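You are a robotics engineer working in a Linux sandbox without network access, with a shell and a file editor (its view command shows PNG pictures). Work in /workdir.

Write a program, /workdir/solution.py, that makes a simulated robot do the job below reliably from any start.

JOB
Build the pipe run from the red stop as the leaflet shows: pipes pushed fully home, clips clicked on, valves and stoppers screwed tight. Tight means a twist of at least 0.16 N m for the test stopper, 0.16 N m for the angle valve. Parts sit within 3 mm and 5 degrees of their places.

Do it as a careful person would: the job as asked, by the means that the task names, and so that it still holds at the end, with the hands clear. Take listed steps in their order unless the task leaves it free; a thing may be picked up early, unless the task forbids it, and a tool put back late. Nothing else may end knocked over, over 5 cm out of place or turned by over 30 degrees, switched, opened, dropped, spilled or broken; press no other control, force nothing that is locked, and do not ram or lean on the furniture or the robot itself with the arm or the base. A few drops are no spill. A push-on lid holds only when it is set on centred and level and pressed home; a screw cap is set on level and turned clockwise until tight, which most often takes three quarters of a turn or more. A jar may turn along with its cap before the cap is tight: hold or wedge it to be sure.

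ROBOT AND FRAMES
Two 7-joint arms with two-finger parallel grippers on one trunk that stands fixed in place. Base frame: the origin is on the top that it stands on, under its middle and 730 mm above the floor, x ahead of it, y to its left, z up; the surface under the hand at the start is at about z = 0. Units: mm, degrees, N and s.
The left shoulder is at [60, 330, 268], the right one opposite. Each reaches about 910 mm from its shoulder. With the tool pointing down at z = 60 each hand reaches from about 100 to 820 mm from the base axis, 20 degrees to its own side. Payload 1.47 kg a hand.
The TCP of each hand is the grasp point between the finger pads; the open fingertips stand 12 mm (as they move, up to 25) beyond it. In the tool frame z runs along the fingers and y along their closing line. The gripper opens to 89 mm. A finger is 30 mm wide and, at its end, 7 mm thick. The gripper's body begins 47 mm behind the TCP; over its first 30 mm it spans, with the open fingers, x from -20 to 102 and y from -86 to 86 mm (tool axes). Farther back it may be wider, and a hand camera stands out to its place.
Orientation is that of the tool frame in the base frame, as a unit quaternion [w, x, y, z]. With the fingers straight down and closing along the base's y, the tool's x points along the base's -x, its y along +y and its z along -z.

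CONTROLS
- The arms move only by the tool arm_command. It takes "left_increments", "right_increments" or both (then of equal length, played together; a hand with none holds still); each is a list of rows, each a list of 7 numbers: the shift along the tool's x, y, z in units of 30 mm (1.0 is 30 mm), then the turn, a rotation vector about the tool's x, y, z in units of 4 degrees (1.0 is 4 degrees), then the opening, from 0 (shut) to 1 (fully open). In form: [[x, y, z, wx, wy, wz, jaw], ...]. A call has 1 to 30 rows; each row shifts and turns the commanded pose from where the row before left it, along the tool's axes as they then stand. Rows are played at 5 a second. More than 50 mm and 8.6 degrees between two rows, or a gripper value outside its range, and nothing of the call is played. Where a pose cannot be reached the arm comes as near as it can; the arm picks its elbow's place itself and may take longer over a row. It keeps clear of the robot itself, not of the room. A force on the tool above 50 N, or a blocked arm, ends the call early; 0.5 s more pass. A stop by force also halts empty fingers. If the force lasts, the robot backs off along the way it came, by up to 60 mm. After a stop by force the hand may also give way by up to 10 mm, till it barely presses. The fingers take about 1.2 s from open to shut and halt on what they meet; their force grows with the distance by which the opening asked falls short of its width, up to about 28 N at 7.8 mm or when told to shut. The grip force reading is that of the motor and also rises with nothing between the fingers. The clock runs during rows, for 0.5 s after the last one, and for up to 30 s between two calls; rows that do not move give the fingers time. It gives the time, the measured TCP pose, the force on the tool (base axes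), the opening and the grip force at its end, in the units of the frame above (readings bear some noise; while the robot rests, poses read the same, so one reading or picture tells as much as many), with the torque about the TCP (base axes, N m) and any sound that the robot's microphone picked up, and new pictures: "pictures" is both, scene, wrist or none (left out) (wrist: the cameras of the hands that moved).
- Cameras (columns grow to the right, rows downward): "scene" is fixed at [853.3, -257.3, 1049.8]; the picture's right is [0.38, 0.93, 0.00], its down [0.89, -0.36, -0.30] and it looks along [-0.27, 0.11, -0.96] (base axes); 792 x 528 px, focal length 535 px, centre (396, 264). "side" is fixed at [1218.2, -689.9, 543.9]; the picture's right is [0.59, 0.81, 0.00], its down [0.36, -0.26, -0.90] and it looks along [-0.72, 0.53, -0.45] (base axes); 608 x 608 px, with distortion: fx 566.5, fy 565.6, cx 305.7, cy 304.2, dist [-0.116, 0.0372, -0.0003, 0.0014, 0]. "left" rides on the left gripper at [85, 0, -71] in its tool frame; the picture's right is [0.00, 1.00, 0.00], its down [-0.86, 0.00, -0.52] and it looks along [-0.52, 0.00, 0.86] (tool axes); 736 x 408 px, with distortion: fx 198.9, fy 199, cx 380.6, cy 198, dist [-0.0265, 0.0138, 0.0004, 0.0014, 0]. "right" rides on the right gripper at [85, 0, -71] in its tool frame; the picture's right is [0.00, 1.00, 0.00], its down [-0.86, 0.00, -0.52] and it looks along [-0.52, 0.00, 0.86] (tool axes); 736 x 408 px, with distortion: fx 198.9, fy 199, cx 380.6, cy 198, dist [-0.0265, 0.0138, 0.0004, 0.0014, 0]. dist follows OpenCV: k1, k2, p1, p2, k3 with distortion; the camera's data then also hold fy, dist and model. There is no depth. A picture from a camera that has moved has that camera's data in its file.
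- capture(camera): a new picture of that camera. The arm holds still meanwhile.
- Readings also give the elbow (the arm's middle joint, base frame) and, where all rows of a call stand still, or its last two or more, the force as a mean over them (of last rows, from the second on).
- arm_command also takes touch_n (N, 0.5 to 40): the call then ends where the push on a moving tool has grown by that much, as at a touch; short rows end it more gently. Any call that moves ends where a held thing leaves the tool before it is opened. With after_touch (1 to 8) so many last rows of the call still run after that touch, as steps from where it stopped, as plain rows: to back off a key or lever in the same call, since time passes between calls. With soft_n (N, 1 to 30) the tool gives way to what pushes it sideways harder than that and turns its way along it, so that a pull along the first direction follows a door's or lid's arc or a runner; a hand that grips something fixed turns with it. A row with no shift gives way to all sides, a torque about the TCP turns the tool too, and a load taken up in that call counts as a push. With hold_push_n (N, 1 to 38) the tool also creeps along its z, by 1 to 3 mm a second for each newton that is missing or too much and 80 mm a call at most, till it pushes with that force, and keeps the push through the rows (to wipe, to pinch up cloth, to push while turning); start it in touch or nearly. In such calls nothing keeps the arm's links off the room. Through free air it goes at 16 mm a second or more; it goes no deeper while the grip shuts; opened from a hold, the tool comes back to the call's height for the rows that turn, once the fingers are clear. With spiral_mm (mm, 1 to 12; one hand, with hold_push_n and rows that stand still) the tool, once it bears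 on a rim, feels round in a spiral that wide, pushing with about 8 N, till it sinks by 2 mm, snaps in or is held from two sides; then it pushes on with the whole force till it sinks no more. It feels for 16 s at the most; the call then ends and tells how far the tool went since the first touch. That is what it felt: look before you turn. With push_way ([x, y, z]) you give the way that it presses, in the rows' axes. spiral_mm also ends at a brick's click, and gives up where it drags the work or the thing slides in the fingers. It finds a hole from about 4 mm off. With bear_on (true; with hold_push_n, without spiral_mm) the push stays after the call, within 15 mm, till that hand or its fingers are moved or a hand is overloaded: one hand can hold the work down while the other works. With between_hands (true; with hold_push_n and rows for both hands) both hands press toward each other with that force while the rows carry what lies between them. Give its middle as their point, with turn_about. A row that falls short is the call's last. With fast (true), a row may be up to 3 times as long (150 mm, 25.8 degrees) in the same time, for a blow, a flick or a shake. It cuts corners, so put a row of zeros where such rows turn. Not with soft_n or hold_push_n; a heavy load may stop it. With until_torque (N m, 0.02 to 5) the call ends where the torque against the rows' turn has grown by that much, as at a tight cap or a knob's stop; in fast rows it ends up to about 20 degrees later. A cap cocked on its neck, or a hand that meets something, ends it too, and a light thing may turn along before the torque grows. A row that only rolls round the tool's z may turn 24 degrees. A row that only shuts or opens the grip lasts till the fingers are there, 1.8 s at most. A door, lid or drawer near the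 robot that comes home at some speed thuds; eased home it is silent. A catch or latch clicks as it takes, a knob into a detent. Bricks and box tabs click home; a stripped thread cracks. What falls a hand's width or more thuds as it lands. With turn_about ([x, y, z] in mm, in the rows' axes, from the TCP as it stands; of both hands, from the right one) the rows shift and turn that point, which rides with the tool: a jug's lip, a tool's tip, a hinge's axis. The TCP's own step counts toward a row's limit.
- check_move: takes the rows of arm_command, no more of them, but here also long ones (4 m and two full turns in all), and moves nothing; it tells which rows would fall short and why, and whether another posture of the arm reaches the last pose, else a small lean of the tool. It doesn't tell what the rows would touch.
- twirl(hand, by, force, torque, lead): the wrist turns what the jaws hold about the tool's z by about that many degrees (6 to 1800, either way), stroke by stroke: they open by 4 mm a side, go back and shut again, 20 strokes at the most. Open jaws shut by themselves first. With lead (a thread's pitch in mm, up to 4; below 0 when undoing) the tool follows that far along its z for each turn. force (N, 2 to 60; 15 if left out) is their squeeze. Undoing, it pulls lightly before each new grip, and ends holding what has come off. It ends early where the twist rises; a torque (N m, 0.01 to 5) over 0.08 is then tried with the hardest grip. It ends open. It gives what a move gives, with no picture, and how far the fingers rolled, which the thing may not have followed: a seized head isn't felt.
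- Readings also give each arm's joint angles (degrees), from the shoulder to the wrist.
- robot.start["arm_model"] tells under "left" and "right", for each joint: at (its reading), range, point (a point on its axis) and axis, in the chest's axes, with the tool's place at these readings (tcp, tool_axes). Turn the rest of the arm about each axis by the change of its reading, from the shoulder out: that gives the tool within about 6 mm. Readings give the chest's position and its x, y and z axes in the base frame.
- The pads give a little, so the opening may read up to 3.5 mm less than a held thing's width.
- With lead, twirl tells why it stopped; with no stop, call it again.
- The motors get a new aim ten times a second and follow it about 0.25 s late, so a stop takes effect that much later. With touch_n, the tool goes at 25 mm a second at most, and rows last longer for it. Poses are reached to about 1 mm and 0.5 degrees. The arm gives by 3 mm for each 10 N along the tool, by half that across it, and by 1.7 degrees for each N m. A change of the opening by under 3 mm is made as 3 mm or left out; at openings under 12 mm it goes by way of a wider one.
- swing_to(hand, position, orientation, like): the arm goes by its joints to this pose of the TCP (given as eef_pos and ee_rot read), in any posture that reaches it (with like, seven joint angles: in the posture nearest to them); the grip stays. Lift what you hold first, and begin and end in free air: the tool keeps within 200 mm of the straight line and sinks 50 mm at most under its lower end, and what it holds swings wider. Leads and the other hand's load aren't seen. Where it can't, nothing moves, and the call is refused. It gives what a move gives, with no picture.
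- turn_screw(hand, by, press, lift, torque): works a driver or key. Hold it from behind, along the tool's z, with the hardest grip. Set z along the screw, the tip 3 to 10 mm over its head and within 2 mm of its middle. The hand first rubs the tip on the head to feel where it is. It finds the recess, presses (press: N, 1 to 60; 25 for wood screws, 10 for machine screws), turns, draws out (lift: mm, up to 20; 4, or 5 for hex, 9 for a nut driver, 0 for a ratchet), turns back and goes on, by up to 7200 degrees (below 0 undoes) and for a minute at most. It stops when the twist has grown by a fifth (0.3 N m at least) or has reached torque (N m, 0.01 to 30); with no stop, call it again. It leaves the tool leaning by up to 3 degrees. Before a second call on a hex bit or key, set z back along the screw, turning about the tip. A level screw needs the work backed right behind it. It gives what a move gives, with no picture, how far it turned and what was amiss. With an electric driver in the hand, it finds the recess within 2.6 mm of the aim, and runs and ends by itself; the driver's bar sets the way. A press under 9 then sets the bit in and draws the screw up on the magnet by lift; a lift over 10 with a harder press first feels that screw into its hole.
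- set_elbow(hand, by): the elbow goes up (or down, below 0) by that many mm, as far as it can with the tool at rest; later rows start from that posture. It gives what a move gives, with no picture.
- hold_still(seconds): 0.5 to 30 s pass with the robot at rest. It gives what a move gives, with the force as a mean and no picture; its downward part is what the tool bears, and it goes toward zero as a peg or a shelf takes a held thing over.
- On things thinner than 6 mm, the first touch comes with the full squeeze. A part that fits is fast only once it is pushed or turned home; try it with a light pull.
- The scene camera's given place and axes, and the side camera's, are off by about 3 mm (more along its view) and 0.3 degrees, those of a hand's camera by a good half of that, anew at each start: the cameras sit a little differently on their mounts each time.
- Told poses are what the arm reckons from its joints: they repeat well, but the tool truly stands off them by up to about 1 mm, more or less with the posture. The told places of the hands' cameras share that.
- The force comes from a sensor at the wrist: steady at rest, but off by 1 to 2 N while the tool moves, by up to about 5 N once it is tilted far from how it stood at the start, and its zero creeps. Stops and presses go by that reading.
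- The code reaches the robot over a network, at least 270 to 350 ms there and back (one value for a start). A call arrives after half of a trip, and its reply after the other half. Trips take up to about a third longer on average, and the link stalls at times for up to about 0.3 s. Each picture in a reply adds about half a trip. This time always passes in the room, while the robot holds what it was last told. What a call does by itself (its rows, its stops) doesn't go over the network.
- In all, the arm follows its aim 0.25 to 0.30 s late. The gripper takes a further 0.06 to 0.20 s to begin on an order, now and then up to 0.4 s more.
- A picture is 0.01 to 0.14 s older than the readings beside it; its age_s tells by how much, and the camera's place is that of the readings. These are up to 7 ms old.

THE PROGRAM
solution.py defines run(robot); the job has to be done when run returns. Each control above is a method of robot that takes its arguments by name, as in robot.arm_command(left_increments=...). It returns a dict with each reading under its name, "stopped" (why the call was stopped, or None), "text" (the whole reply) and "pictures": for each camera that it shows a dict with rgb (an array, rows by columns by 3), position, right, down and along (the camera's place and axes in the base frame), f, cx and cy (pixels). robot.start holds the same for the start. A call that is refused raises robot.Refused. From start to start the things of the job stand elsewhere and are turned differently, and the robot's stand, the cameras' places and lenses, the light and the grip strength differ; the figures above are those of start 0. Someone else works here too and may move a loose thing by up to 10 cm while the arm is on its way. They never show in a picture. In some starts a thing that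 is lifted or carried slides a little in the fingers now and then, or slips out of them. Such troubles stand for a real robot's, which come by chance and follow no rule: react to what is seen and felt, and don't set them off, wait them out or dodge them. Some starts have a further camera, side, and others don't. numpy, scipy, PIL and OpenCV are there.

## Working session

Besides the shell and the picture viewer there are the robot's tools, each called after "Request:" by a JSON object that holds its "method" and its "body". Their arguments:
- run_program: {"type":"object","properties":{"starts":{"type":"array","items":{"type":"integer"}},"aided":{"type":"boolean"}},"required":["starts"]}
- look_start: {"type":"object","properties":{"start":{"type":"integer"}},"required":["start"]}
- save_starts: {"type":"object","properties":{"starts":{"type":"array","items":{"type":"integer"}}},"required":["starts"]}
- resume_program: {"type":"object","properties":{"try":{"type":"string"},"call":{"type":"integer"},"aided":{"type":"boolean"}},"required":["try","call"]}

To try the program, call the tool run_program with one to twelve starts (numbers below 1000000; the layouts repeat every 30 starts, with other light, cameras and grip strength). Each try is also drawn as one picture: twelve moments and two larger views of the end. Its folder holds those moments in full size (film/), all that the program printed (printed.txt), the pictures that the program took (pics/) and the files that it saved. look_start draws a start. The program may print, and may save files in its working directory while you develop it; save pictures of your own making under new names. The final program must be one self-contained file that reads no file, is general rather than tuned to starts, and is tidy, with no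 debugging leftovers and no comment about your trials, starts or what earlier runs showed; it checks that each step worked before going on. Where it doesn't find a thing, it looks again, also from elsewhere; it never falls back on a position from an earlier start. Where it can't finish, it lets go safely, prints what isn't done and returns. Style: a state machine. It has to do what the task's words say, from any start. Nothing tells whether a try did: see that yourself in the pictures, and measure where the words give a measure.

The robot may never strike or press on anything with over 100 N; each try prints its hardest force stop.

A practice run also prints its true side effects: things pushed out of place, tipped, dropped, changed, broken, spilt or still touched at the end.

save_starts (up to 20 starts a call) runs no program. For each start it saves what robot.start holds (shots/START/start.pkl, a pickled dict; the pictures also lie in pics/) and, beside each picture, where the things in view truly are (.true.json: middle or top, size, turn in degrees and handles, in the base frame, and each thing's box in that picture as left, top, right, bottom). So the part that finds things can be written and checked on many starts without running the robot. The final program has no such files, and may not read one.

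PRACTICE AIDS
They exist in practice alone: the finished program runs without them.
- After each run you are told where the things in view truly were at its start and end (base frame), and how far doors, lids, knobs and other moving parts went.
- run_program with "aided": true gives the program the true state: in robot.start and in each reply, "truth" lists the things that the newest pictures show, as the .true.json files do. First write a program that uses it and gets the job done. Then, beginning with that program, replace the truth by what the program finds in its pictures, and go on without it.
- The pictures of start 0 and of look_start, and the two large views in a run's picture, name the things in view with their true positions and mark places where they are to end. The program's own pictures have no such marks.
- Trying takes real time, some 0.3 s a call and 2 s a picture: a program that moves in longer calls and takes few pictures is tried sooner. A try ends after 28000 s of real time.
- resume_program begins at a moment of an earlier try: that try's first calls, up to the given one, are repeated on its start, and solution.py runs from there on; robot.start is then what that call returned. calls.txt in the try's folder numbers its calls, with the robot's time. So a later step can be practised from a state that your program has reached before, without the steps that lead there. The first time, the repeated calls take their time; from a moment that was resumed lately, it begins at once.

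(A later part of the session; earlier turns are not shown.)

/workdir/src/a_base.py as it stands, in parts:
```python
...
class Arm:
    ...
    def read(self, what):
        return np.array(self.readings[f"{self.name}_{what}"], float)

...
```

```bash
cd /workdir; sed -n 262,420p runs/037_start5/log.txt | grep -v "in hand slid" | cut -c1-190
```

```text
FIND valve on tee 1 @1482/2473
  recognise chrome valve plain 0.96 ev 423  #115 at [ 640. -294.   47.] err [ 0.2 -0.   0.8] tilt 1/0
  recognise blue stopper plain 0.99 ev 300  #115 at [ 699. -355.   27.] err [-0.1 -0.1  0.6] tilt 91/92
PLAN valve on tee 1 @1505/2499
  hop valve right cost 2.0 final True width 30 lean 0 -> 0 [ 0.  0. 69.] to [ 465. -143.   53.]
PICK valve on tee 1 @1505/2500
  hover plain 0.86 [ 0.1 -0.2  0. ] leeway 6.0 #116 at [ 640. -294.   47.] err [ 0.3 -0.2  0.8] tilt 0/0
  gap 29.5 [0.4 0.2 0.3] 28.0
CARRY valve on tee 1 @1520/2514
  in hand firm plain 0.86 ev 67 [ 0.1 -0.1  0.1] [ 0.2 -0.6 -0.2] #117 at [ 462. -140.  119.] err [-0.9 -0.4  0.6] tilt 1/0
  measure tee [-69.2   0.3  16.5] #117 at [ 465. -143.   40.] err [-1.  -0.1  0.7] tilt 0/0
  target moved [ 0.5  0.1 -0. ]
SET_DOWN valve on tee 1 @1526/2524
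  landed 5.7 [-0.4 -0.2  1.5] [0.4 0.1]
DRIVE valve on tee 1 @1532/2535
  twirl fingers rolled: 1075.0 | strokes: 8 | stopped: the twist at the wrist rose to the torque asked for [ 464.7 -143.7  120.8]
  creep 1.1
VERIFY valve on tee 1 @1610/2666
  measure tee [-70.2   0.2  16.4] #120 at [ 465. -143.   40.] err [-0.5 -0.   0.7] tilt 0/0
  verify plain 0.97 [-0.4 -0.3 -0.1] [  -0.1    0.  -145.2] #120 at [ 468. -146.   84.] err [ 3.9 -6.4  0.6] tilt 0/0
FIND valve on tee 2 @1621/2680
  recognise chrome valve plain 1.12 ev 395 tumbled #123 at [446. 338.  19.] err [-0.2 -0.4  0.8] tilt 68/68
PLAN valve on tee 2 @1644/2706
  hop valve left cost 13.3 final False width 30 lean 23 -> 45 [-7. 12. 67.] to [635. 147.  16.]
PICK valve on tee 2 @1644/2707
  hover plain 0.85 [-0.4 -0.2  0. ] leeway 6.0 #124 at [445. 337.  19.] err [-0.8 -0.5  0.8] tilt 68/68
  gap 29.5 [ 0.1 -0.1  0.5] 27.5
CARRY valve on tee 2 @1670/2729
  in hand firm plain 1.04 ev 82 [0.2 0.  0.2] [ 0.1  0.1 -0.2] #125 at [638. 145. 101.] err [ 0.2 -0.4  1.8] tilt 0/1
  target moved [-0.1  0.4 -0.1]
SET_DOWN valve on tee 2 @1678/2741
  landed 0.9 [0.  0.1 1.3] [-0.   0.2]
FIND valve on tee 2 @1692/2757
  recognise chrome valve plain 0.92 ev 369  #128 at [638. 146.  48.] err [ 0.4 -0.5  1.7] tilt 1/0
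PLAN valve on tee 2 @1705/2771
  hop valve left cost 1.7 final True width 30 lean 0 -> 0 [ 0.  0. 69.] to [464. -24.  53.]
PICK valve on tee 2 @1705/2772
  hover plain 0.99 [ 0.   0.9 -0.1] leeway 6.0 #129 at [638. 146.  48.] err [0.4 0.5 1.7] tilt 0/0
  gap 29.5 [ 0.3 -0.2  0.2] 28.2
CARRY valve on tee 2 @1722/2787
  in hand firm plain 0.97 ev 78 [ 0.1  0.  -0.2] [-0.  -0.1 -0.1] #130 at [465. -27. 118.] err [0.5 0.8 2. ] tilt 0/0
  measure tee [49.1  0.1 16.5] #130 at [465. -23.  40.] err [0.4 0.1 0.6] tilt 0/0
  target moved [1.1 1.3 0. ]
SET_DOWN valve on tee 2 @1728/2796
  landed 7.1 [0.4 0.  0.2] [0.3 0.9]
  spiral 7.0 [ 0.8 -0.1  0.9] [-2.6  5.3] stopped in row 3 (left hand): it sank and bears again, or is held from two sides; the commanded pose is now the measured one
SETBACK the valve did not find its hole @1747/2840
RECOVER valve on tee 2 @1747/2840
CARRY valve on tee 2 @1748/2843
  ! left heard: pop @1750
  in hand firm plain 0.83 ev 57 [-0.3  0.2 -0.3] [-0.4  0.2  0. ] #131 at [639. 147. 102.] err [-0.2  1.1  1.8] tilt 0/2
  target moved [-0.4  0.6  0.8]
SET_DOWN valve on tee 2 @1754/2854
  landed -1.3 [-0.4  0.   1.1] [0.2 0.2]
FIND valve on tee 2 @1768/2870
  recognise chrome valve plain 0.88 ev 327  #134 at [638. 147.  47.] err [-0.7  0.3  1. ] tilt 1/0
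PLAN valve on tee 2 @1779/2884
  hop valve left cost 1.8 final True width 30 lean 0 -> 0 [ 0.  0. 69.] to [465. -23.  53.]
PICK valve on tee 2 @1779/2885
  hover plain 0.88 [ 0.5  0.2 -0. ] leeway 6.0 #135 at [639. 148.  47.] err [-0.2  0.6  1. ] tilt 0/0
  gap 29.5 [ 0.1 -0.1 -0.1] 27.9
CARRY valve on tee 2 @1796/2900
  in hand firm plain 0.81 ev 55 [ 0.   0.1 -0. ] [-0.  -0.2 -0.1] #136 at [466. -27. 118.] err [-0.2  0.4  1.4] tilt 0/0
  measure tee [53.5  1.4 15.9] #136 at [465. -18.  40.] err [-0.5  0.3  0.6] tilt 0/0
  target moved [-0.9  5.2  0. ]
SET_DOWN valve on tee 2 @1801/2907
  landed 6.1 [-0.1  0.2  1.1] [0.2 0.3]
DRIVE valve on tee 2 @1807/2917
  twirl fingers rolled: 1045.0 | strokes: 8 | stopped: the twist at the wrist rose to the torque asked for [465.1 -16.5 123.4]
  creep 6.1
VERIFY valve on tee 2 @1885/3056
  measure tee [55.   0.3 16.1] #139 at [465. -16.  40.] err [-0.4  0.5  0.6] tilt 0/0
  verify plain 0.92 [-0.3 -0.   0.2] [ -0.1   0.1 178.2] #139 at [465. -20.  84.] err [-0.4 -0.5  0.8] tilt 0/0
FIND stopper on elbow 1 @1899/3075
  recognise blue stopper plain 1.06 ev 460  #142 at [ 699. -355.   27.] err [-0.1  0.2  0.7] tilt 91/92
PLAN stopper on elbow 1 @1920/3099
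  hop stopper right cost 21.8 final False width 28 lean 1 -> 1 [-16.   0.  35.] to [ 575. -312.   27.]
PICK stopper on elbow 1 @1920/3108
  hover plain 0.96 [-0.   0.1 -0. ] leeway 6.0 #143 at [ 699. -355.   27.] err [-0.1  0.3  0.7] tilt 91/92
  gap 26.4 [ 0.5 -0.4  0.4] 27.7
CARRY stopper on elbow 1 @1945/3128
  in hand firm plain 0.88 ev 85 [0.1 0.  0.3] [ 0.  -0.5 -0. ] #144 at [ 575. -291.   84.] err [-0.6 -0.5  0.7] tilt 90/92
  target moved [ 0.  -0.4 -0.6]
SET_DOWN stopper on elbow 1 @1950/3135
  landed 0.5 [ 0.  -0.1  0.4] [-0.1  0.4]
FIND stopper on elbow 1 @1965/3148
  recognise blue stopper plain 1.02 ev 444  #147 at [ 575. -290.   27.] err [-0.5  0.   0.6] tilt 92/92
PLAN stopper on elbow 1 @1976/3159
  hop stopper right cost 12.6 final False width 28 lean 47 -> 45 [-16.   0.  40.] to [ 635. -292.   15.]
PICK stopper on elbow 1 @1976/3162
  hover plain 0.83 [ 0.3  0.1 -0. ] leeway 6.0 #148 at [ 576. -290.   27.] err [-0.3  0.1  0.6] tilt 92/92
  gap 26.4 [ 0.   0.2 -0.1] 28.3
CARRY stopper on elbow 1 @1998/3181
  in hand firm plain 0.90 ev 72 [0.2 0.1 0.3] [-0.1 -0.1  0.1] #149 at [ 635. -292.   92.] err [-0.9 -0.7  0.1] tilt 0/1
  target moved [-0.  -0.5 -1. ]
SET_DOWN stopper on elbow 1 @2007/3196
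  landed 1.5 [-0.1 -0.2  0.7] [ 0.  -0.3]
FIND stopper on elbow 1 @2021/3210
  recognise blue stopper plain 1.02 ev 591  #152 at [ 636. -292.   38.] err [ 0.3 -0.5  0.6] tilt 0/0
PLAN stopper on elbow 1 @2034/3222
  hop stopper right cost 1.9 final True width 28 lean 0 -> 0 [ 0.  0. 44.] to [ 464. -262.   53.]
PICK stopper on elbow 1 @2034/3223
  hover plain 1.06 [-0.2  0.   0. ] leeway 6.0 #153 at [ 636. -292.   38.] err [ 0.2 -0.5  0.6] tilt 0/0
  gap 26.4 [0.3 0.1 0.5] 27.9
CARRY stopper on elbow 1 @2049/3236
  in hand firm plain 1.04 ev 105 [ 0.1 -0.1  0.1] [ 0. -0. -0.] #154 at [ 465. -262.  109.] err [-0.1 -0.2  0.4] tilt 0/0
  measure elbow [-190.4   -0.1   16.4] #154 at [ 465. -256.   40.] err [-0.3  0.4  0.7] tilt 0/0
  target moved [0.3 0.3 0. ]
SET_DOWN stopper on elbow 1 @2054/3245
  landed 5.4 [0.2 0.1 0.9] [ 0.2 -0. ]
DRIVE stopper on elbow 1 @2061/3254
  twirl fingers rolled: 1060.0 | strokes: 7 [ 464.4 -260.2   96.1]
  twirl fingers rolled: 11.0 | strokes: 2 | stopped: the twist at the wrist rose to the torque asked for [ 464.5 -260.2   95.7]
  creep 1.6
VERIFY stopper on elbow 1 @2152/3431
  measure elbow [-188.9   -0.1   16.3] #157 at [ 465. -254.   40.] err [-0.1 -0.2  0.7] tilt 0/0
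  verify plain 0.98 [-0.1 -0.1  0.1] [ 0.  -0.   0.1] #157 at [ 465. -260.   75.] err [ 0.1 -0.4  0.8] tilt 0/0
FIND stopper on elbow 2 @2162/3443
  recognise blue stopper plain 1.04 ev 451  #160 at [585. 188.  27.] err [-0.2  0.4  1.3] tilt 91/92
PLAN stopper on elbow 2 @2179/3462
  hop stopper left cost 12.2 final False width 28 lean 31 -> 60 [-17.   0.  45.] to [635. 148.  15.]
PICK stopper on elbow 2 @2179/3465
  hover plain 0.90 [-0.5  0.9 -0.1] leeway 6.0 #161 at [584. 189.  27.] err [-0.6  1.3  1.1] tilt 91/92
  gap 26.4 [-0.1 -0.1 -0.1] 28.1
CARRY stopper on elbow 2 @2202/3488
  in hand firm plain 0.88 ev 79 [0.1 0.1 0.1] [-0.   0.1 -0. ] #162 at [635. 148.  92.] err [-1.  -0.3  1.2] tilt 0/0
  target moved [-1.2 -0.4  0.5]
SET_DOWN stopper on elbow 2 @2211/3502
  landed 0.8 [-0.4 -0.1  0.4] [ 0.1 -0.2]
FIND stopper on elbow 2 @2225/3518
  recognise blue stopper plain 0.97 ev 538  #165 at [634. 148.  38.] err [ 0.2 -0.4  0.9] tilt 0/0
PLAN stopper on elbow 2 @2239/3532
  hop stopper left cost 1.6 final True width 28 lean 0 -> 0 [ 0.  0. 44.] to [465.  95.  52.]
PICK stopper on elbow 2 @2239/3533
  hover plain 0.89 [0.1 0.1 0. ] leeway 6.0 #166 at [634. 148.  38.] err [ 0.3 -0.3  1. ] tilt 0/0
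  gap 26.8 [-0.2 -0.1  0.6] 27.6
CARRY stopper on elbow 2 @2254/3546
  in hand firm plain 0.90 ev 82 [ 0.5 -0.   0.8] [ 0. -0. -0.] #167 at [466.  95. 108.] err [-0.2  0.1  1.1] tilt 0/0
  measure elbow [174.9   0.7  15.7] #167 at [464.  98.  39.] err [-0.6 -0.2  0.2] tilt 0/0
  target moved [-0.9  8.6  0. ]
SET_DOWN stopper on elbow 2 @2258/3554
  landed 6.8 [-0.3 -0.1  0.7] [ 1.  -0.7]
DRIVE stopper on elbow 2 @2264/3564
  twirl fingers rolled: 1070.0 | strokes: 7 [464.5 104.5  97.4]
  twirl fingers rolled: 1.0 | strokes: 2 | stopped: the twist at the wrist rose to the torque asked for [464.6 105.5  97.1]
  creep 8.3
VERIFY stopper on elbow 2 @2356/3700
  measure elbow [177.7  -0.5  15.7] #170 at [465.  99.  39.] err [ 0.4 -0.2  0.3] tilt 0/0
  verify plain 0.89 [-0.1  0.3  0.9] [ 0.   0.3 -0.3] #170 at [465. 105.  75.] err [ 0.  -0.4  1.1] tilt 0/0
```

```bash
cd /workdir; sed -n 455,592p runs/037_start24/log.txt | grep -v "in hand slid" | grep -v "^PICK\|^PLAN\|^CARRY\|^SET_DOWN\|^FIND" | cut -c1-170
```

```text
  hover plain 0.85 [-0.4 -0.9 -0. ] leeway 6.0 #181 at [625. -14.  27.] err [-0.9 -0.5  0.7] tilt 91/92
  gap 26.4 [ 0.3 -0.2  0.1] 28.2
  in hand firm plain 0.82 ev 68 [ 0.2 -0.   0.3] [ 0.  -0.1  0.1] #182 at [636. 299.  92.] err [-0.3  0.5  0.8] tilt 0/1
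  target moved [-0.3 -0.6 -0.2]
  landed 0.4 [-0.2  0.4  0.4] [0.7 0.1]
  recognise blue stopper plain 0.97 ev 510  #185 at [636. 297.  37.] err [ 0.2 -0.3  0.4] tilt 0/0
  hop stopper left cost 1.8 final True width 28 lean 0 -> 0 [ 0.  0. 41.] to [466. 246.  53.]
  hover plain 1.01 [-0.3  0.4  0. ] leeway 6.0 #186 at [636. 297.  37.] err [-0.1  0.1  0.4] tilt 0/0
  gap 26.4 [ 0.5 -0.7  0.2] 28.7
  in hand firm plain 0.47 ev 23 [ 0.9 -0.1  0.7] [-0.  -0.6  0. ] #187 at [466. 247. 109.] err [1.4 0.6 2.9] tilt 1/0
  measure elbow [169.    0.1  16.7] #187 at [466. 241.  40.] err [ 0.  -1.4  0.7] tilt 0/0
  target moved [ 0.3  0.2 -0. ]
  landed 8.5 [ 0.3 -0.3  0.6] [-0.3  0.8]
  spiral 7.9 [-0.5 -1.3  6.1] [-0.2  8.3] None
SETBACK the stopper did not find its hole @2590/3972
RECOVER stopper on elbow 2 @2590/3972
  ! left heard: pop @2593
  ! left heard: pop @2594
  in hand firm plain 0.23 ev -7 [0.5 0.  0.6] [ 0.  -0.1  0. ] #188 at [636. 298.  95.] err [0.4 6.1 2.1] tilt 1/24
  in hand firm plain 0.62 ev 45 [ 0. -0.  0.] [ 0.1 -0.2  0.1] #189 at [637. 296.  97.] err [0.1 3.5 4.1] tilt 29/24
  target moved [-0.4 -0.   1. ]
  landed 57.9 [ 1.6  0.4 -5.3] [-0.6 -0.4]
  recognise blue stopper plain 0.12 ev -202 tumbled #192 at [630. 285.  96.] err [-45.3  94.   68.2] tilt 146/96
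SURVEY stopper on elbow 2 @2625/4037
  parts bl??(634 295) bl(676 187) br?(663 233) wh?(524 184) ch?(514 130)
  recognise blue stopper plain 0.89 ev 349  #195 at [675. 191.  28.] err [-0.4 -0.4  0.4] tilt 96/96
  hop stopper left cost 21.7 final False width 28 lean 6 -> 1 [-20.   0.  35.] to [673. 230.  27.]
  hover plain 0.89 [-0.1 -0.5 -0. ] leeway 6.0 #196 at [675. 190.  28.] err [-0.4 -0.9  0.4] tilt 96/96
  gap 27.2 [ 0.1  0.3 -0.1] 27.6
  in hand firm plain 0.93 ev 91 [-0.   0.1  0.1] [-0.   0.1 -0.1] #197 at [665. 209.  84.] err [-0.6 -0.8  1.2] tilt 91/92
  target moved [-0.3 -0.2 -0.3]
  landed 6.8 [-0.3 -0.4  1.5] [ 0.2 -0.2]
  recognise blue stopper plain 0.83 ev 313 tumbled #200 at [665. 208.  28.] err [-0.1 -0.1  0.2] tilt 96/96
  hop stopper left cost 13.2 final False width 28 lean 51 -> 45 [-19.   0.  43.] to [636. 298.  16.]
  hover plain 0.73 [-0.7  0.  -0. ] leeway 6.0 #201 at [664. 208.  28.] err [-0.6 -0.1  0.2] tilt 96/96
  gap 26.8 [0.4 0.1 0.2] 28.1
  in hand firm plain 0.33 ev 5 [-0.1 -0.  -0.1] [ 0. -0. -0.] #202 at [636. 298.  92.] err [-0.1  2.9 -0.5] tilt 0/22
  target moved [-1.2  0.  -1. ]
  landed 54.8 [-0.5 -0.4  1.9] [0.1 0.2]
  spiral 54.5 [-0.8 -1.9  6. ] [-3.9  3.4] None
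SETBACK the stopper did not find its hole @2759/4205
RECOVER stopper on elbow 2 @2759/4205
  in hand firm plain 0.31 ev 3 [0.5 0.  0.4] [-0.1 -0.1  0.1] #203 at [664. 208.  86.] err [-0.5  1.4 -3.3] tilt 95/115
  in hand firm plain 0.64 ev 43 [ 0.1 -0.  -0.1] [ 0.  -0.2 -0. ] #204 at [664. 207.  89.] err [ 0.3 -0.7 -6.2] tilt 106/115
  target moved [ 0.3 -0.8  0.6]
  landed 1.6 [0.2 0.2 1.5] [ 0.7 -0.4]
  recognise blue stopper plain 0.93 ev 364  #207 at [664. 208.  28.] err [-0.2 -0.5  0.1] tilt 96/96
  hop stopper left cost 14.4 final False width 28 lean 51 -> 45 [-19.   0.  43.] to [636. 298.  15.]
  hover plain 0.78 [-0.5  0.  -0. ] leeway 6.0 #208 at [663. 208.  28.] err [-0.7 -0.5  0.1] tilt 96/96
  gap 26.8 [-0.3  0.2  0.2] 28.5
  in hand firm plain 0.65 ev 41 [-0.4  0.  -0.1] [-0.1 -0.1  0.1] #209 at [636. 298.  92.] err [-0.4 -0.4  0.1] tilt 0/1
  target moved [-0.9  0.3 -0.6]
  landed 51.9 [-0.4  0.6  1.1] [ 0.2 -0. ]
  spiral 51.8 [2.  0.4 5.6] [-1.6 -5.4] None
SETBACK the stopper did not find its hole @2856/4325
RECOVER stopper on elbow 2 @2856/4325
  in hand firm plain 0.78 ev 56 [-0.2 -0.  -0. ] [-0. -0.  0.] #210 at [663. 208.  85.] err [ 0.1 -0.7  0.4] tilt 96/96
  target moved [ 0.3 -0.7  0.6]
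  landed -1.0 [0.3 0.6 1.5] [ 0.4 -0.5]
  recognise blue stopper plain 0.85 ev 323 tumbled #213 at [664. 208.  28.] err [ 0.4 -0.1 -0.2] tilt 96/96
  hop stopper left cost 13.8 final False width 28 lean 51 -> 45 [-16.   0.  40.] to [636. 298.  16.]
  hover plain 0.73 [-0.4  0.1 -0. ] leeway 6.0 #214 at [664. 208.  28.] err [-0.  -0.  -0.2] tilt 96/96
  gap 26.8 [ 0.5 -0.3  0.3] 27.4
  in hand firm plain 0.55 ev 31 [-0.3 -0.  -0.2] [ 0.   0.1 -0.1] #215 at [635. 298.  92.] err [-0.8  0.2  0.1] tilt 0/0
  target moved [-1.2  0.8 -0.7]
  landed 51.8 [ 0.3 -0.2  1.8] [1.  0.6]
  spiral 51.7 [ 2.8 -1.1  5.6] [-1.9 -5.6] None
SETBACK the stopper did not find its hole @2953/4473
RECOVER stopper on elbow 2 @2953/4473
  in hand firm plain 0.84 ev 62 [-0.1 -0.  -0.1] [0.  0.1 0. ] #216 at [664. 208.  86.] err [ 0.2 -1.   0.7] tilt 96/96
  target moved [ 0.6 -1.2  0.4]
  landed -1.4 [-0.1 -0.4  1.5] [-0.2 -0.1]
  recognise blue stopper plain 0.92 ev 357  #219 at [665. 207.  28.] err [-0.1 -0.1 -0. ] tilt 96/96
  hop stopper left cost 13.3 final False width 28 lean 51 -> 45 [-16.   0.  40.] to [636. 298.  15.]
  hover plain 0.72 [-0.4  0.3  0. ] leeway 6.0 #220 at [664. 207.  28.] err [-0.5  0.2 -0. ] tilt 96/96
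  gap 26.8 [-0.3  0.3  0.1] 27.9
  in hand firm plain 0.52 ev 27 [-0.5 -0.  -0.3] [-0.   0.1  0. ] #221 at [636. 297.  92.] err [-0.5  0.2  0.4] tilt 0/0
  target moved [-0.6  0.6 -0.4]
  landed 52.0 [0.3 0.3 1.5] [ 0.3 -0.2]
  spiral 51.6 [ 2.  -0.9  5.4] [-1.2 -5.6] None
SETBACK the stopper did not find its hole @3046/4617
```

```bash
cd /workdir; cat > /tmp/land.py <<'E'
import re,glob,sys
import collections
R=collections.defaultdict(list)
for f in sorted(glob.glob('runs/03[0-9]_*/log.txt')):
    L=open(f).read().split('\n'); hop=None
    for i,l in enumerate(L):
        if l.startswith('  hop'): hop=l.split()
        if l.startswith('  landed') and hop and L[i-1].startswith('SET_DOWN'):
            fin=hop[6]; nxt=L[i+1][:14].strip()
            R[(hop[1],fin)].append((float(l.split()[1]),nxt.split()[0] if nxt else '',f[5:-8]))
for k,v in R.items():
    print(k,len(v)); print('   ',' '.join('%.1f%s'%(a,{'spiral':'S','landed':'L','SETBACK':'!'}.get(b,'')) for a,b,c in sorted(v)))
E
python /tmp/land.py; grep -h -B1 -A1 "spiral" runs/03*/log.txt | cut -c1-150 | head -60
```

```text
('elbow', 'True') 50
    -0.6 -0.4 -0.4 -0.1 -0.1 -0.0 0.0 0.0 0.1 0.1 0.2 0.2 0.3 0.3 0.3 0.3 0.3 0.3 0.3 0.3 0.4 0.4 0.4 0.5 0.5 0.6 0.6 0.6 0.6 0.6 0.6 0.6 0.6 0.7 0.8 0.8 0.8 0.8 0.9 0.9 0.9 1.0 1.0 1.0 1.0 1.0 1.3 5.1L 5.5 9.1L
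('pipe', 'True') 68
    -3.5 -3.5 -2.5 -1.3 -1.3 -1.2 -0.9 -0.8 -0.7 -0.6 -0.6 -0.6 -0.5 -0.5 -0.5 -0.4 -0.4 -0.4 -0.3 -0.3 -0.3 -0.3 -0.3 -0.3 -0.3 -0.2 -0.1 -0.1 -0.1 -0.0 -0.0 -0.0 0.1 0.1 0.1 0.1 0.2 0.2 0.3 0.3 0.3 0.3 0.3 0.3 0.4 0.4 0.4 0.4 0.4 0.5 0.5 0.5 0.6 0.6 0.6 0.7 0.7 0.8 0.9 1.0 1.1 1.1 1.2 1.3 1.4 3.3 4.4 6.3
('tee', 'True') 43
    -0.3 -0.1 -0.0 -0.0 0.2 0.2 0.2 0.2 0.2 0.3 0.3 0.3 0.3 0.4 0.4 0.4 0.4 0.5 0.5 0.5 0.5 0.5 0.6 0.6 0.6 0.6 0.6 0.6 0.6 0.6 0.7 0.8 0.8 0.9 0.9 1.0 1.0 1.0 1.1 1.3 1.3 5.7 5.8L
('clip', 'False') 25
    -1.6 -0.1 0.0 0.2 0.2 0.3 0.4 0.4 0.4 0.5 0.6 0.8 0.8 0.8 0.8 0.8 0.8 0.9 1.1 1.1 1.3 1.4 1.4 1.9 1.9
('elbow', 'False') 3
    0.5 0.6 0.8
('clip', 'True') 34
    -0.7 -0.3 0.1 0.1 0.6 0.8 1.1 1.1 1.2 1.3 1.3 1.3 1.4 1.5 1.6 1.6 1.6 1.6 1.6 1.7 1.8 1.8 1.9 2.0 2.0 2.1 2.2 2.2 2.3 2.6 2.8 3.0 3.4 4.3L
('pipe', 'False') 1
    28.4
('valve', 'False') 41
    -1.5 -1.2 -1.1 -1.1 -0.9 -0.9 -0.8 -0.8 -0.7 -0.6 -0.6 -0.6 -0.6 -0.5 -0.5 -0.5 -0.4 -0.4 -0.4 -0.4 -0.4 -0.4 -0.4 -0.2 -0.2 -0.1 -0.1 0.0 0.1 0.1 0.3 0.5 0.5 0.9 0.9 0.9 0.9 1.1 1.2 1.5 2.0
('valve', 'True') 17
    -1.3 5.5 5.5 5.6 5.7 5.8 5.8 6.0 6.0 6.0 6.0 6.1 6.3 6.3 6.5 6.5 7.1S
('stopper', 'False') 33
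    -1.4 -1.0 -0.7 -0.5 -0.1 0.0 0.1 0.2 0.2 0.3 0.4 0.4 0.5 0.6 0.6 0.6 0.6 0.8 0.8 0.9 1.1 1.3 1.5 1.6 2.0 2.1 2.4 6.8 11.8S 51.8S 51.9S 52.0S 54.8S
('stopper', 'True') 14
    5.2 5.4 5.6 5.6 5.8 5.9 6.2 6.3 6.5 6.6 6.6 6.8 8.5S 57.9
  landed 11.8 [ 0.   0.5 -0.4] [-0.2  0.1]
  spiral 3.6 [0.1 0.4 0.6] [-0.8 -0.5] stopped in row 3 (right hand): it sank and bears again, or is held from two sides; the commanded pose is now th
SETBACK the stopper did not find its hole @1829/2944
--
  landed 8.5 [ 0.3 -0.3  0.6] [-0.3  0.8]
  spiral 7.9 [-0.5 -1.3  6.1] [-0.2  8.3] None
SETBACK the stopper did not find its hole @2590/3972
--
  landed 54.8 [-0.5 -0.4  1.9] [0.1 0.2]
  spiral 54.5 [-0.8 -1.9  6. ] [-3.9  3.4] None
SETBACK the stopper did not find its hole @2759/4205
--
  landed 51.9 [-0.4  0.6  1.1] [ 0.2 -0. ]
  spiral 51.8 [2.  0.4 5.6] [-1.6 -5.4] None
SETBACK the stopper did not find its hole @2856/4325
--
  landed 51.8 [ 0.3 -0.2  1.8] [1.  0.6]
  spiral 51.7 [ 2.8 -1.1  5.6] [-1.9 -5.6] None
SETBACK the stopper did not find its hole @2953/4473
--
  landed 52.0 [0.3 0.3 1.5] [ 0.3 -0.2]
  spiral 51.6 [ 2.  -0.9  5.4] [-1.2 -5.6] None
SETBACK the stopper did not find its hole @3046/4617
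--
  landed 7.1 [0.4 0.  0.2] [0.3 0.9]
  spiral 7.0 [ 0.8 -0.1  0.9] [-2.6  5.3] stopped in row 3 (left hand): it sank and bears again, or is held from two sides; the commanded pose is now 
SETBACK the valve did not find its hole @1747/2840
```

```bash
cd /workdir; sed -n 596,712p runs/037_start22/log.txt | grep -v "^PICK\|^PLAN\|^SET_DOWN\|^FIND" | cut -c1-190; awk '$1>3190 && $1<3210' runs/037_start22/trace.txt | cut -c1-220
```

```text
  hover plain 0.80 [ 0.6  0.5 -0.1] leeway 6.0 #241 at [530. 289.  26.] err [-0.3  0.3  0.6] tilt 87/87
  gap 29.6 [-0.2 -0.1  0.4] 27.9
CARRY valve on tee 2 @2924/4236
  in hand firm plain 1.07 ev 89 [0.  0.1 0.1] [ 0.   0.6 -0.2] #242 at [632. 248. 101.] err [ 0.8 -0.7  0.4] tilt 1/0
  in hand slid plain 1.05 ev 87 [-0.1  0.1  0.1] [ 0.1  0.9 -0.3] #242 at [632. 248. 101.] err [ 0.9 -0.6  0.3] tilt 1/0
  target moved [ 0.1  0.8 -0.1]
  landed -0.2 [-0.4 -0.1  1.6] [ 0.2 -0.1]
  recognise chrome valve plain 0.95 ev 418  #245 at [632. 249.  47.] err [-0.3 -0.4  0.9] tilt 0/0
  hop valve left cost 1.8 final True width 30 lean 0 -> 0 [ 0.  0. 69.] to [465.  75.  53.]
  hover plain 0.92 [ 0.3  0.2 -0. ] leeway 6.0 #246 at [632. 249.  47.] err [-0.1 -0.2  0.9] tilt 0/0
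  gap 30.1 [-0.1 -0.1  0.7] 28.1
CARRY valve on tee 2 @2975/4291
  ! left stopped (left hand): the held thing left the tool; the commanded pose is now the measured one @2978
SETBACK stopped (left hand): the held thing left the tool; the commanded pose is now the measured one @2978/4295
RECOVER valve on tee 2 @2978/4295
SURVEY valve on tee 2 @2989/4305
  parts br??(409 452) bl??(652 -142) ch(631 248) bl(671 391) ch(609 211) ch?(714 -366)
  recognise chrome valve plain 0.34 ev -84 tumbled #249 at [639. 251.  40.] err [28.5 36.6 -2.9] tilt 129/0
SURVEY valve on tee 2 @3005/4326
  parts br??(409 452) bl??(652 -142) ch??(631 248) bl(671 391) ch(609 211) ch?(714 -367)
  recognise chrome valve plain 0.95 ev 405  #252 at [610. 213.  44.] err [ 0.  -0.7  0.5] tilt 0/0
  hop valve left cost 1.9 final True width 30 lean 0 -> 0 [ 0.  0. 69.] to [465.  75.  53.]
  hover plain 1.09 [-0.   0.2  0. ] leeway 6.0 #253 at [610. 213.  44.] err [-0.1 -0.6  0.6] tilt 0/0
  gap 29.6 [ 0.1 -0.2  0.3] 27.6
CARRY valve on tee 2 @3049/4378
  in hand firm plain 0.95 ev 77 [ 0.   0.1 -0.3] [-0.   0.2 -0. ] #254 at [467.  72. 119.] err [0.5 0.  1.3] tilt 0/0
  in hand slid plain 1.10 ev 103 [-0.2  0.3 -0.6] [-0.4 -3.5 -0. ] #254 at [467.  71. 120.] err [-0.5 -1.4  1.7] tilt 4/0
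  measure tee [49.4  0.1 16. ] #254 at [467.  77.  40.] err [ 0.6 -1.1  1. ] tilt 0/0
  target moved [ 1.4  1.9 -0. ]
  landed 6.0 [0.  0.3 0.9] [ 0.2 -0.3]
DRIVE valve on tee 2 @3063/4405
  twirl fingers rolled: 1085.0 | strokes: 8 | stopped: the twist at the wrist rose to the torque asked for [467.1  78.6 122.9]
  creep 1.8
VERIFY valve on tee 2 @3143/4569
  measure tee [50.  -0.  15.8] #257 at [466.  77.  40.] err [-0.3 -0.7  1. ] tilt 0/0
  verify plain 0.76 [ 0.1 -0.1 -0. ] [   0.    -0.1 -148.8] #257 at [468.  74.  84.] err [-0.3 -0.7  0.9] tilt 0/0
  recognise blue stopper plain 0.88 ev 330  #260 at [669. 391.  27.] err [ 0.7 -1.1  1.1] tilt 92/92
  hop stopper left cost 21.4 final False width 28 lean 2 -> 1 [-16.   0.  24.] to [574.  49.  28.]
  hover plain 0.89 [ 0.1  0.7 -0.1] leeway 6.0 #261 at [669. 391.  27.] err [ 0.8 -0.6  1. ] tilt 92/92
  gap 28.5 [-0.1  0.   0.9] 27.8
CARRY stopper on elbow 1 @3199/4632
  ! left stopped (left hand): the held thing left the tool; the commanded pose is now the measured one @3203
SETBACK stopped (left hand): the held thing left the tool; the commanded pose is now the measured one @3203/4637
RECOVER stopper on elbow 1 @3203/4637
SURVEY stopper on elbow 1 @3214/4646
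  parts br??(409 452) bl??(652 -142) ch??(631 248) bl(668 391) bl(628 -158) ch?(714 -366)
  recognise blue stopper plain 0.17 ev -87 tumbled #264 at [663. 410.  30.] err [ 30.8 568.8   4. ] tilt 106/92
SURVEY stopper on elbow 1 @3227/4663
  parts br??(409 452) bl??(652 -142) ch??(631 248) bl??(668 391) bl(628 -158) ch?(713 -367)
  recognise blue stopper plain 1.05 ev 443  #267 at [ 632. -158.   27.] err [0.1 1.  1.3] tilt 91/92
  hop stopper right cost 23.2 final False width 44 lean 1 -> 1 [-15.   0.  22.] to [ 628. -123.   27.]
  hover plain 0.98 [-0.6 -0.1 -0. ] leeway 6.0 #268 at [ 632. -158.   27.] err [-0.4  0.8  1.2] tilt 91/92
  gap 44.0 [-0.5  0.1  0.3] 27.3
CARRY stopper on elbow 1 @3280/4717
  in hand firm plain 0.91 ev 81 [ 0.8 -0.3  0.9] [-0.2  0.1 -0.1] #269 at [ 621. -102.   83.] err [0.8 0.9 3.2] tilt 91/91
  in hand slid plain 1.11 ev 106 [-0.3 -0.3  2.8] [ -0.2 -27.3  -0.2] #269 at [ 620. -103.   82.] err [-0.2  0.5  1.6] tilt 91/91
  target moved [ 0.2 -0.2  0.1]
  landed 2.0 [ 0.  -0.2  1. ] [ 0.2 -0.3]
  recognise blue stopper plain 1.00 ev 417  #272 at [ 619. -103.   27.] err [0.3 0.9 1. ] tilt 92/92
  hop stopper right cost 13.0 final False width 28 lean 47 -> 45 [-16.   0.  41.] to [ 636. -192.   16.]
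  hover plain 0.89 [-0.4 -0.3  0. ] leeway 6.0 #273 at [ 619. -103.   27.] err [-0.   0.6  1.1] tilt 92/92
  gap 26.4 [0.2 0.1 0.5] 28.0
CARRY stopper on elbow 1 @3334/4773
  in hand firm plain 0.94 ev 78 [-0.2 -0.   0. ] [-0.  -0.2  0. ] #274 at [ 636. -191.   92.] err [-0.1  1.6  0.4] tilt 0/0
  in hand slid plain 0.98 ev 81 [-0.3 -0.   0. ] [-0.  -1.7  0. ] #274 at [ 636. -192.   93.] err [-0.1  1.3  0.5] tilt 1/0
  target moved [-0.3  1.8  0.1]
  landed -0.1 [ 0.1 -0.2  1.1] [0.2 0. ]
  recognise blue stopper plain 0.99 ev 555  #277 at [ 637. -190.   38.] err [0.5 0.6 1. ] tilt 0/0
  hop stopper right cost 1.7 final True width 28 lean 0 -> 0 [ 0.  0. 44.] to [ 464. -162.   53.]
  hover plain 0.97 [-0.2  0.3  0. ] leeway 6.0 #278 at [ 636. -190.   38.] err [0.3 0.9 1. ] tilt 0/0
  gap 26.9 [ 0.3 -0.7  0.1] 28.0
CARRY stopper on elbow 1 @3385/4841
  in hand firm plain 1.03 ev 106 [-0.1 -0.  -0.1] [-0.  0.  0.] #279 at [ 463. -161.  110.] err [1.  0.5 0.6] tilt 0/0
  in hand slid plain 1.03 ev 106 [-0.1 -0.  -0. ] [-0.1  0.   0. ] #279 at [ 463. -161.  110.] err [1.  0.5 0.6] tilt 0/0
  measure elbow [-190.2    0.2   16.2] #279 at [ 466. -156.   40.] err [ 0.1 -0.4  0.9] tilt 0/0
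  target moved [ 2.5 -0.5 -0. ]
  landed 5.8 [-0.5  0.5  0. ] [ 0.2 -0.1]
DRIVE stopper on elbow 1 @3397/4860
  twirl fingers rolled: 1020.0 | strokes: 7 [ 465.4 -161.7   97.8]
  twirl fingers rolled: 41.0 | strokes: 2 | stopped: the twist at the wrist rose to the torque asked for [ 465.3 -162.6   97.5]
  creep 0.0
VERIFY stopper on elbow 1 @3490/5008
  measure elbow [-188.9    0.2   15.8] #282 at [ 466. -155.   40.] err [-0.1  0.6  0.9] tilt 0/0
  verify plain 0.94 [-0.3  0.   0.3] [-0.1  0.1  0.3] #282 at [ 466. -162.   75.] err [-0.1  0.3  1.2] tilt 0/0
SETBACK no stopper was found @3502/5021
RECOVER stopper on elbow 2 @3502/5021
SURVEY stopper on elbow 2 @3511/5028
  parts br??(409 452) bl??(652 -142) ch??(631 248) bl??(668 391) ch?(717 -363) br?(500 607) br?(440 607) wh?(661 603)
SETBACK no stopper was found @3538/5059
RECOVER stopper on elbow 2 @3538/5059
3193.1 l arm_c 11 {'touch_n': 3.5} [671.7 391.3  60.6] F [0.1 0.2 0.3] M [ 0.03  0.07 -0.01] gap 40.0 J [ 14  44 -27  87  23  57  -5] 
3194.7 l arm_c 4 {'touch_n': 3.5} [671.5 392.4  50.9] F [-0.2 -0.1  0.1] M [ 0.08  0.02 -0.01] gap 40.0 J [ 14  44 -27  87  24  56  -5] 
3197.0 l arm_c 7 {'touch_n': 3.5} [671.  391.5  42.5] F [0.1 0.  0.2] M [ 0.07  0.08 -0.01] gap 40.0 J [ 14  45 -26  87  24  55  -5] 
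3198.7 l arm_c 1  [671.2 391.6  42.9] F [-0.1  0.   0.9] M [ 0.07  0.03 -0.01] gap 28.5 J [ 14  45 -26  87  24  55  -5] 
3200.3 l arm_c 3  [670.6 392.8  98.1] F [ 0.2 -0.3  0. ] M [ 0.11  0.09 -0.01] gap 28.5 J [ 15  40 -28  86  21  61  -4] 
3202.6 l swing 0  [590.2  49.8  98.5] F [-1.2 -3.   0.1] M [ 0.38 -0.05 -0.02] gap 0.0 J [ 43  34 -18  93  12  55 -60] stopped (left hand): the held thing left the tool; the commanded pose is now the measured one
3203.8 l arm_c 1  [592.8  55.2  98.7] F [ 0.1 -0.1 -0.1] M [ 0.08  0.08 -0.01] gap 0.0 J [ 43  34 -19  93  12  55 -60] 
3205.0 l arm_c 1  [592.8  55.2  98.7] F [ 0.2 -0.1  0. ] M [ 0.08  0.09 -0.01] gap 0.0 J [ 43  34 -19  93  12  55 -60] 
3207.3 l arm_c 1  [592.8  55.2  98.6] F [0.3 0.  0.2] M [ 0.07  0.1  -0.01] gap 88.8 J [ 43  34 -19  93  12  55 -60] 
```

```bash
cd /workdir; grep -H "left the tool" runs/03*/trace.txt | cut -c1-190
```

```text
runs/037_start13/trace.txt:1285.6 r arm_c 3  [384.  235.8 136.4] F [ 0.  -0.4  0. ] M [0.01 0.01 0.01] gap 0.0 J [ 71  35 -18  88  29  53 110] stopped in row 3 (right hand): the held thing l
runs/037_start2/trace.txt:1921.5 l arm_c 11 {'touch_n': 3.5} [515.2 155.4  98.1] F [ 0.2 -0.2  0. ] M [-0.27 -0.11 -0.12] gap 4.8 J [  39    7  -22  140  106   26 -131] stopped in row 1 (lef
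runs/037_start22/trace.txt:621.2 l arm_c 3  [408.  468.  129.5] F [0.5 0.  0.2] M [ 0.06  0.08 -0.04] gap 0.0 J [ 16   6 -53 131  34  70  37] stopped in row 3 (left hand): the held thing lef
runs/037_start22/trace.txt:902.3 l swing 0  [547.3 151.  112.7] F [0.2 0.6 0.1] M [-0.1   0.13  0.04] gap 0.0 J [ 40  26 -18 103  -3  63 -43] stopped (left hand): the held thing left the too
runs/037_start22/trace.txt:2340.8 r arm_c 3  [ 625.2 -105.9   95. ] F [0.1 0.5 0.2] M [-0.29 -0.03  0.07] gap 39.2 J [ 32  38 -17  86  20  62  35] stopped in row 3 (right hand): the held thi
runs/037_start22/trace.txt:2977.9 l swing 0  [578.5 167.2 149.9] F [ 0.  -5.1  2.4] M [0.62 0.15 0.  ] gap 0.0 J [ 36  19 -20 107   8  55  -9] stopped (left hand): the held thing left the to
runs/037_start22/trace.txt:3202.6 l swing 0  [590.2  49.8  98.5] F [-1.2 -3.   0.1] M [ 0.38 -0.05 -0.02] gap 0.0 J [ 43  34 -18  93  12  55 -60] stopped (left hand): the held thing left the
runs/037_start24/trace.txt:80.0 r arm_c 3  [ 378.8 -169.1  126.8] F [-0.1  0.4 -0.1] M [ 0.    0.04 -0.01] gap 0.0 J [ 56 -11 -22 145 -24  51 -60] stopped in row 3 (right hand): the held thi
runs/037_start3/trace.txt:782.1 l swing 0  [487.1 110.2 112. ] F [0.2 0.1 0.1] M [-0.04  0.08 -0.02] gap 0.0 J [ 42  16 -22 118  24  55  54] stopped (left hand): the held thing left the tool
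```

```bash
cd /workdir; for s in 24 3 22 13; do echo "=== $s"; grep -B6 -A7 "no longer where" runs/037_start$s/log.txt | grep -v "^PLAN\|^PICK\|^RECOVER\|^SURVEY\|^FIND" | cut -c1-170; done
```

```text
=== 24
  recognise copper pipe plain 0.91 ev 338  #53 at [561. 213.  27.] err [-0.4 -0.7  1.1] tilt 22/10
  hop pipe left cost 4.3 final True width 15 lean 30 -> 30 [-20.   0.  20.] to [465. 187.  36.]
  hover plain 0.48 [ 0.7  0.2 -0. ] leeway 6.0 #54 at [561. 214.  27.] err [ 0.3 -0.4  1. ] tilt 0/10
SETBACK the pipe is no longer where it was @745/1269
  parts br(359 362) co(560 213) wh(608 -19) bl(682 -230) bl(437 511) wh(702 291) wh(671 41) ch(520 325) ch(609 -184)
  recognise copper pipe plain 0.91 ev 336  #57 at [561. 213.  27.] err [-0.3 -0.5  1.4] tilt 6/10
  hop pipe left cost 5.4 final True width 15 lean 30 -> 30 [-20.   0.  20.] to [466. 187.  36.]
  hover plain 0.47 [0.8 0.6 0. ] leeway 6.0 #58 at [562. 214.  27.] err [0.5 0.1 1.4] tilt 0/10
SETBACK the pipe is no longer where it was @774/1301
  parts br(359 362) co(560 213) wh(608 -19) bl(684 -229) bl(437 511) wh(703 292) wh(671 42) ch(520 325) ch(610 -184)
  recognise copper pipe plain 1.08 ev 443  #61 at [561. 213.  27.] err [-0.4 -0.6  1.4] tilt 8/10
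  hop pipe left cost 5.1 final True width 15 lean 15 -> 15 [-6.  0. 23.] to [466. 187.  36.]
=== 3
  recognise copper pipe plain 1.02 ev 386  #63 at [510.  88.  26.] err [ 0.3  0.3 -1.7] tilt 18/157
  hop pipe left cost 6.3 final True width 15 lean 22 -> 15 [-6.  0. 23.] to [467.  86.  37.]
  hover plain 0.46 [ 0.   0.5 -0. ] leeway 6.0 #64 at [510.  89.  26.] err [ 0.3  0.7 -1.7] tilt 7/157
SETBACK the pipe is no longer where it was @839/1366
  parts wh??(594 -166) bl(647 120) br(387 287) wh(589 197) wh(627 -196) wh(702 -191) co(510 88) bl(654 -364) wh?(566 -389) ch(704 288) ch(558 -385)
  recognise copper pipe plain 0.89 ev 300  #67 at [510.  88.  28.] err [ 0.1  0.2 -0.2] tilt 14/157
  hop pipe left cost 7.9 final True width 15 lean 25 -> 15 [-6.  0. 23.] to [466.  86.  36.]
=== 22
  recognise chrome valve plain 1.04 ev 355  #209 at [ 621. -103.   26.] err [-0.1  1.2  0.5] tilt 87/87
  hop valve left cost 14.9 final False width 30 lean 18 -> 70 [ -8. -14.  66.] to [ 636. -192.   16.]
  hover plain 0.46 [ 1.3 -0.1 -0. ] leeway 6.0 #210 at [ 622. -103.   25.] err [0.9 1.1 0.5] tilt 87/87
SETBACK the valve is no longer where it was @2522/3717
  parts br??(409 452) bl??(652 -142) ch(620 -102) bl(669 392) wh?(523 439) ch(522 427) ch?(717 -365)
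  recognise chrome valve plain 0.99 ev 322  #213 at [ 621. -103.   25.] err [-0.2  1.2  0.2] tilt 87/87
  hop valve left cost 15.8 final False width 30 lean 18 -> 70 [ -8. -14.  66.] to [ 636. -192.   16.]
  hover plain 0.48 [ 0.8 -0.6 -0. ] leeway 6.0 #214 at [ 622. -103.   25.] err [0.6 0.6 0.2] tilt 87/87
SETBACK the valve is no longer where it was @2560/3753
  parts br??(409 452) bl??(652 -142) ch(620 -102) bl(669 392) wh?(523 439) ch(522 427) ch?(717 -365)
  recognise chrome valve plain 0.98 ev 310  #217 at [ 621. -103.   25.] err [-0.3  0.8  0.4] tilt 87/87
  hop valve right cost 27.1 final False width 30 lean 9 -> 8 [ -4. -16.  60.] to [621. -91.  27.]
=== 13
  recognise brass elbow plain 1.00 ev 958  #65 at [396. 296.  36.] err [ 0.2 -0.2  1.4] tilt 0/0
  hop elbow right cost 3.1 final True width 27 lean 15 -> 15 [-0. -5. 59.] to [466. 245.  17.]
  hover plain 0.06 [-0.6 -0.2 -0. ] leeway 6.0 #66 at [396. 296.  36.] err [ 5.6 55.7  1.4] tilt 0/0
SETBACK the elbow is no longer where it was @968/1784
  parts bl(521 259) br(396 295) wh(651 101) bl(465 -317) br(385 236) wh(676 -28) wh(685 -93) wh?(704 -209) ch(669 252) ch(704 -204)
  recognise brass elbow plain 0.44 ev 62 tumbled #69 at [408. 278.  29.] err [18.  38.2 -6.5] tilt 129/0
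  parts bl(521 259) br??(396 295) wh(651 101) bl(466 -317) br(385 236) wh(676 -28) wh(686 -93) wh?(704 -209) ch(669 252) ch(705 -204)
```

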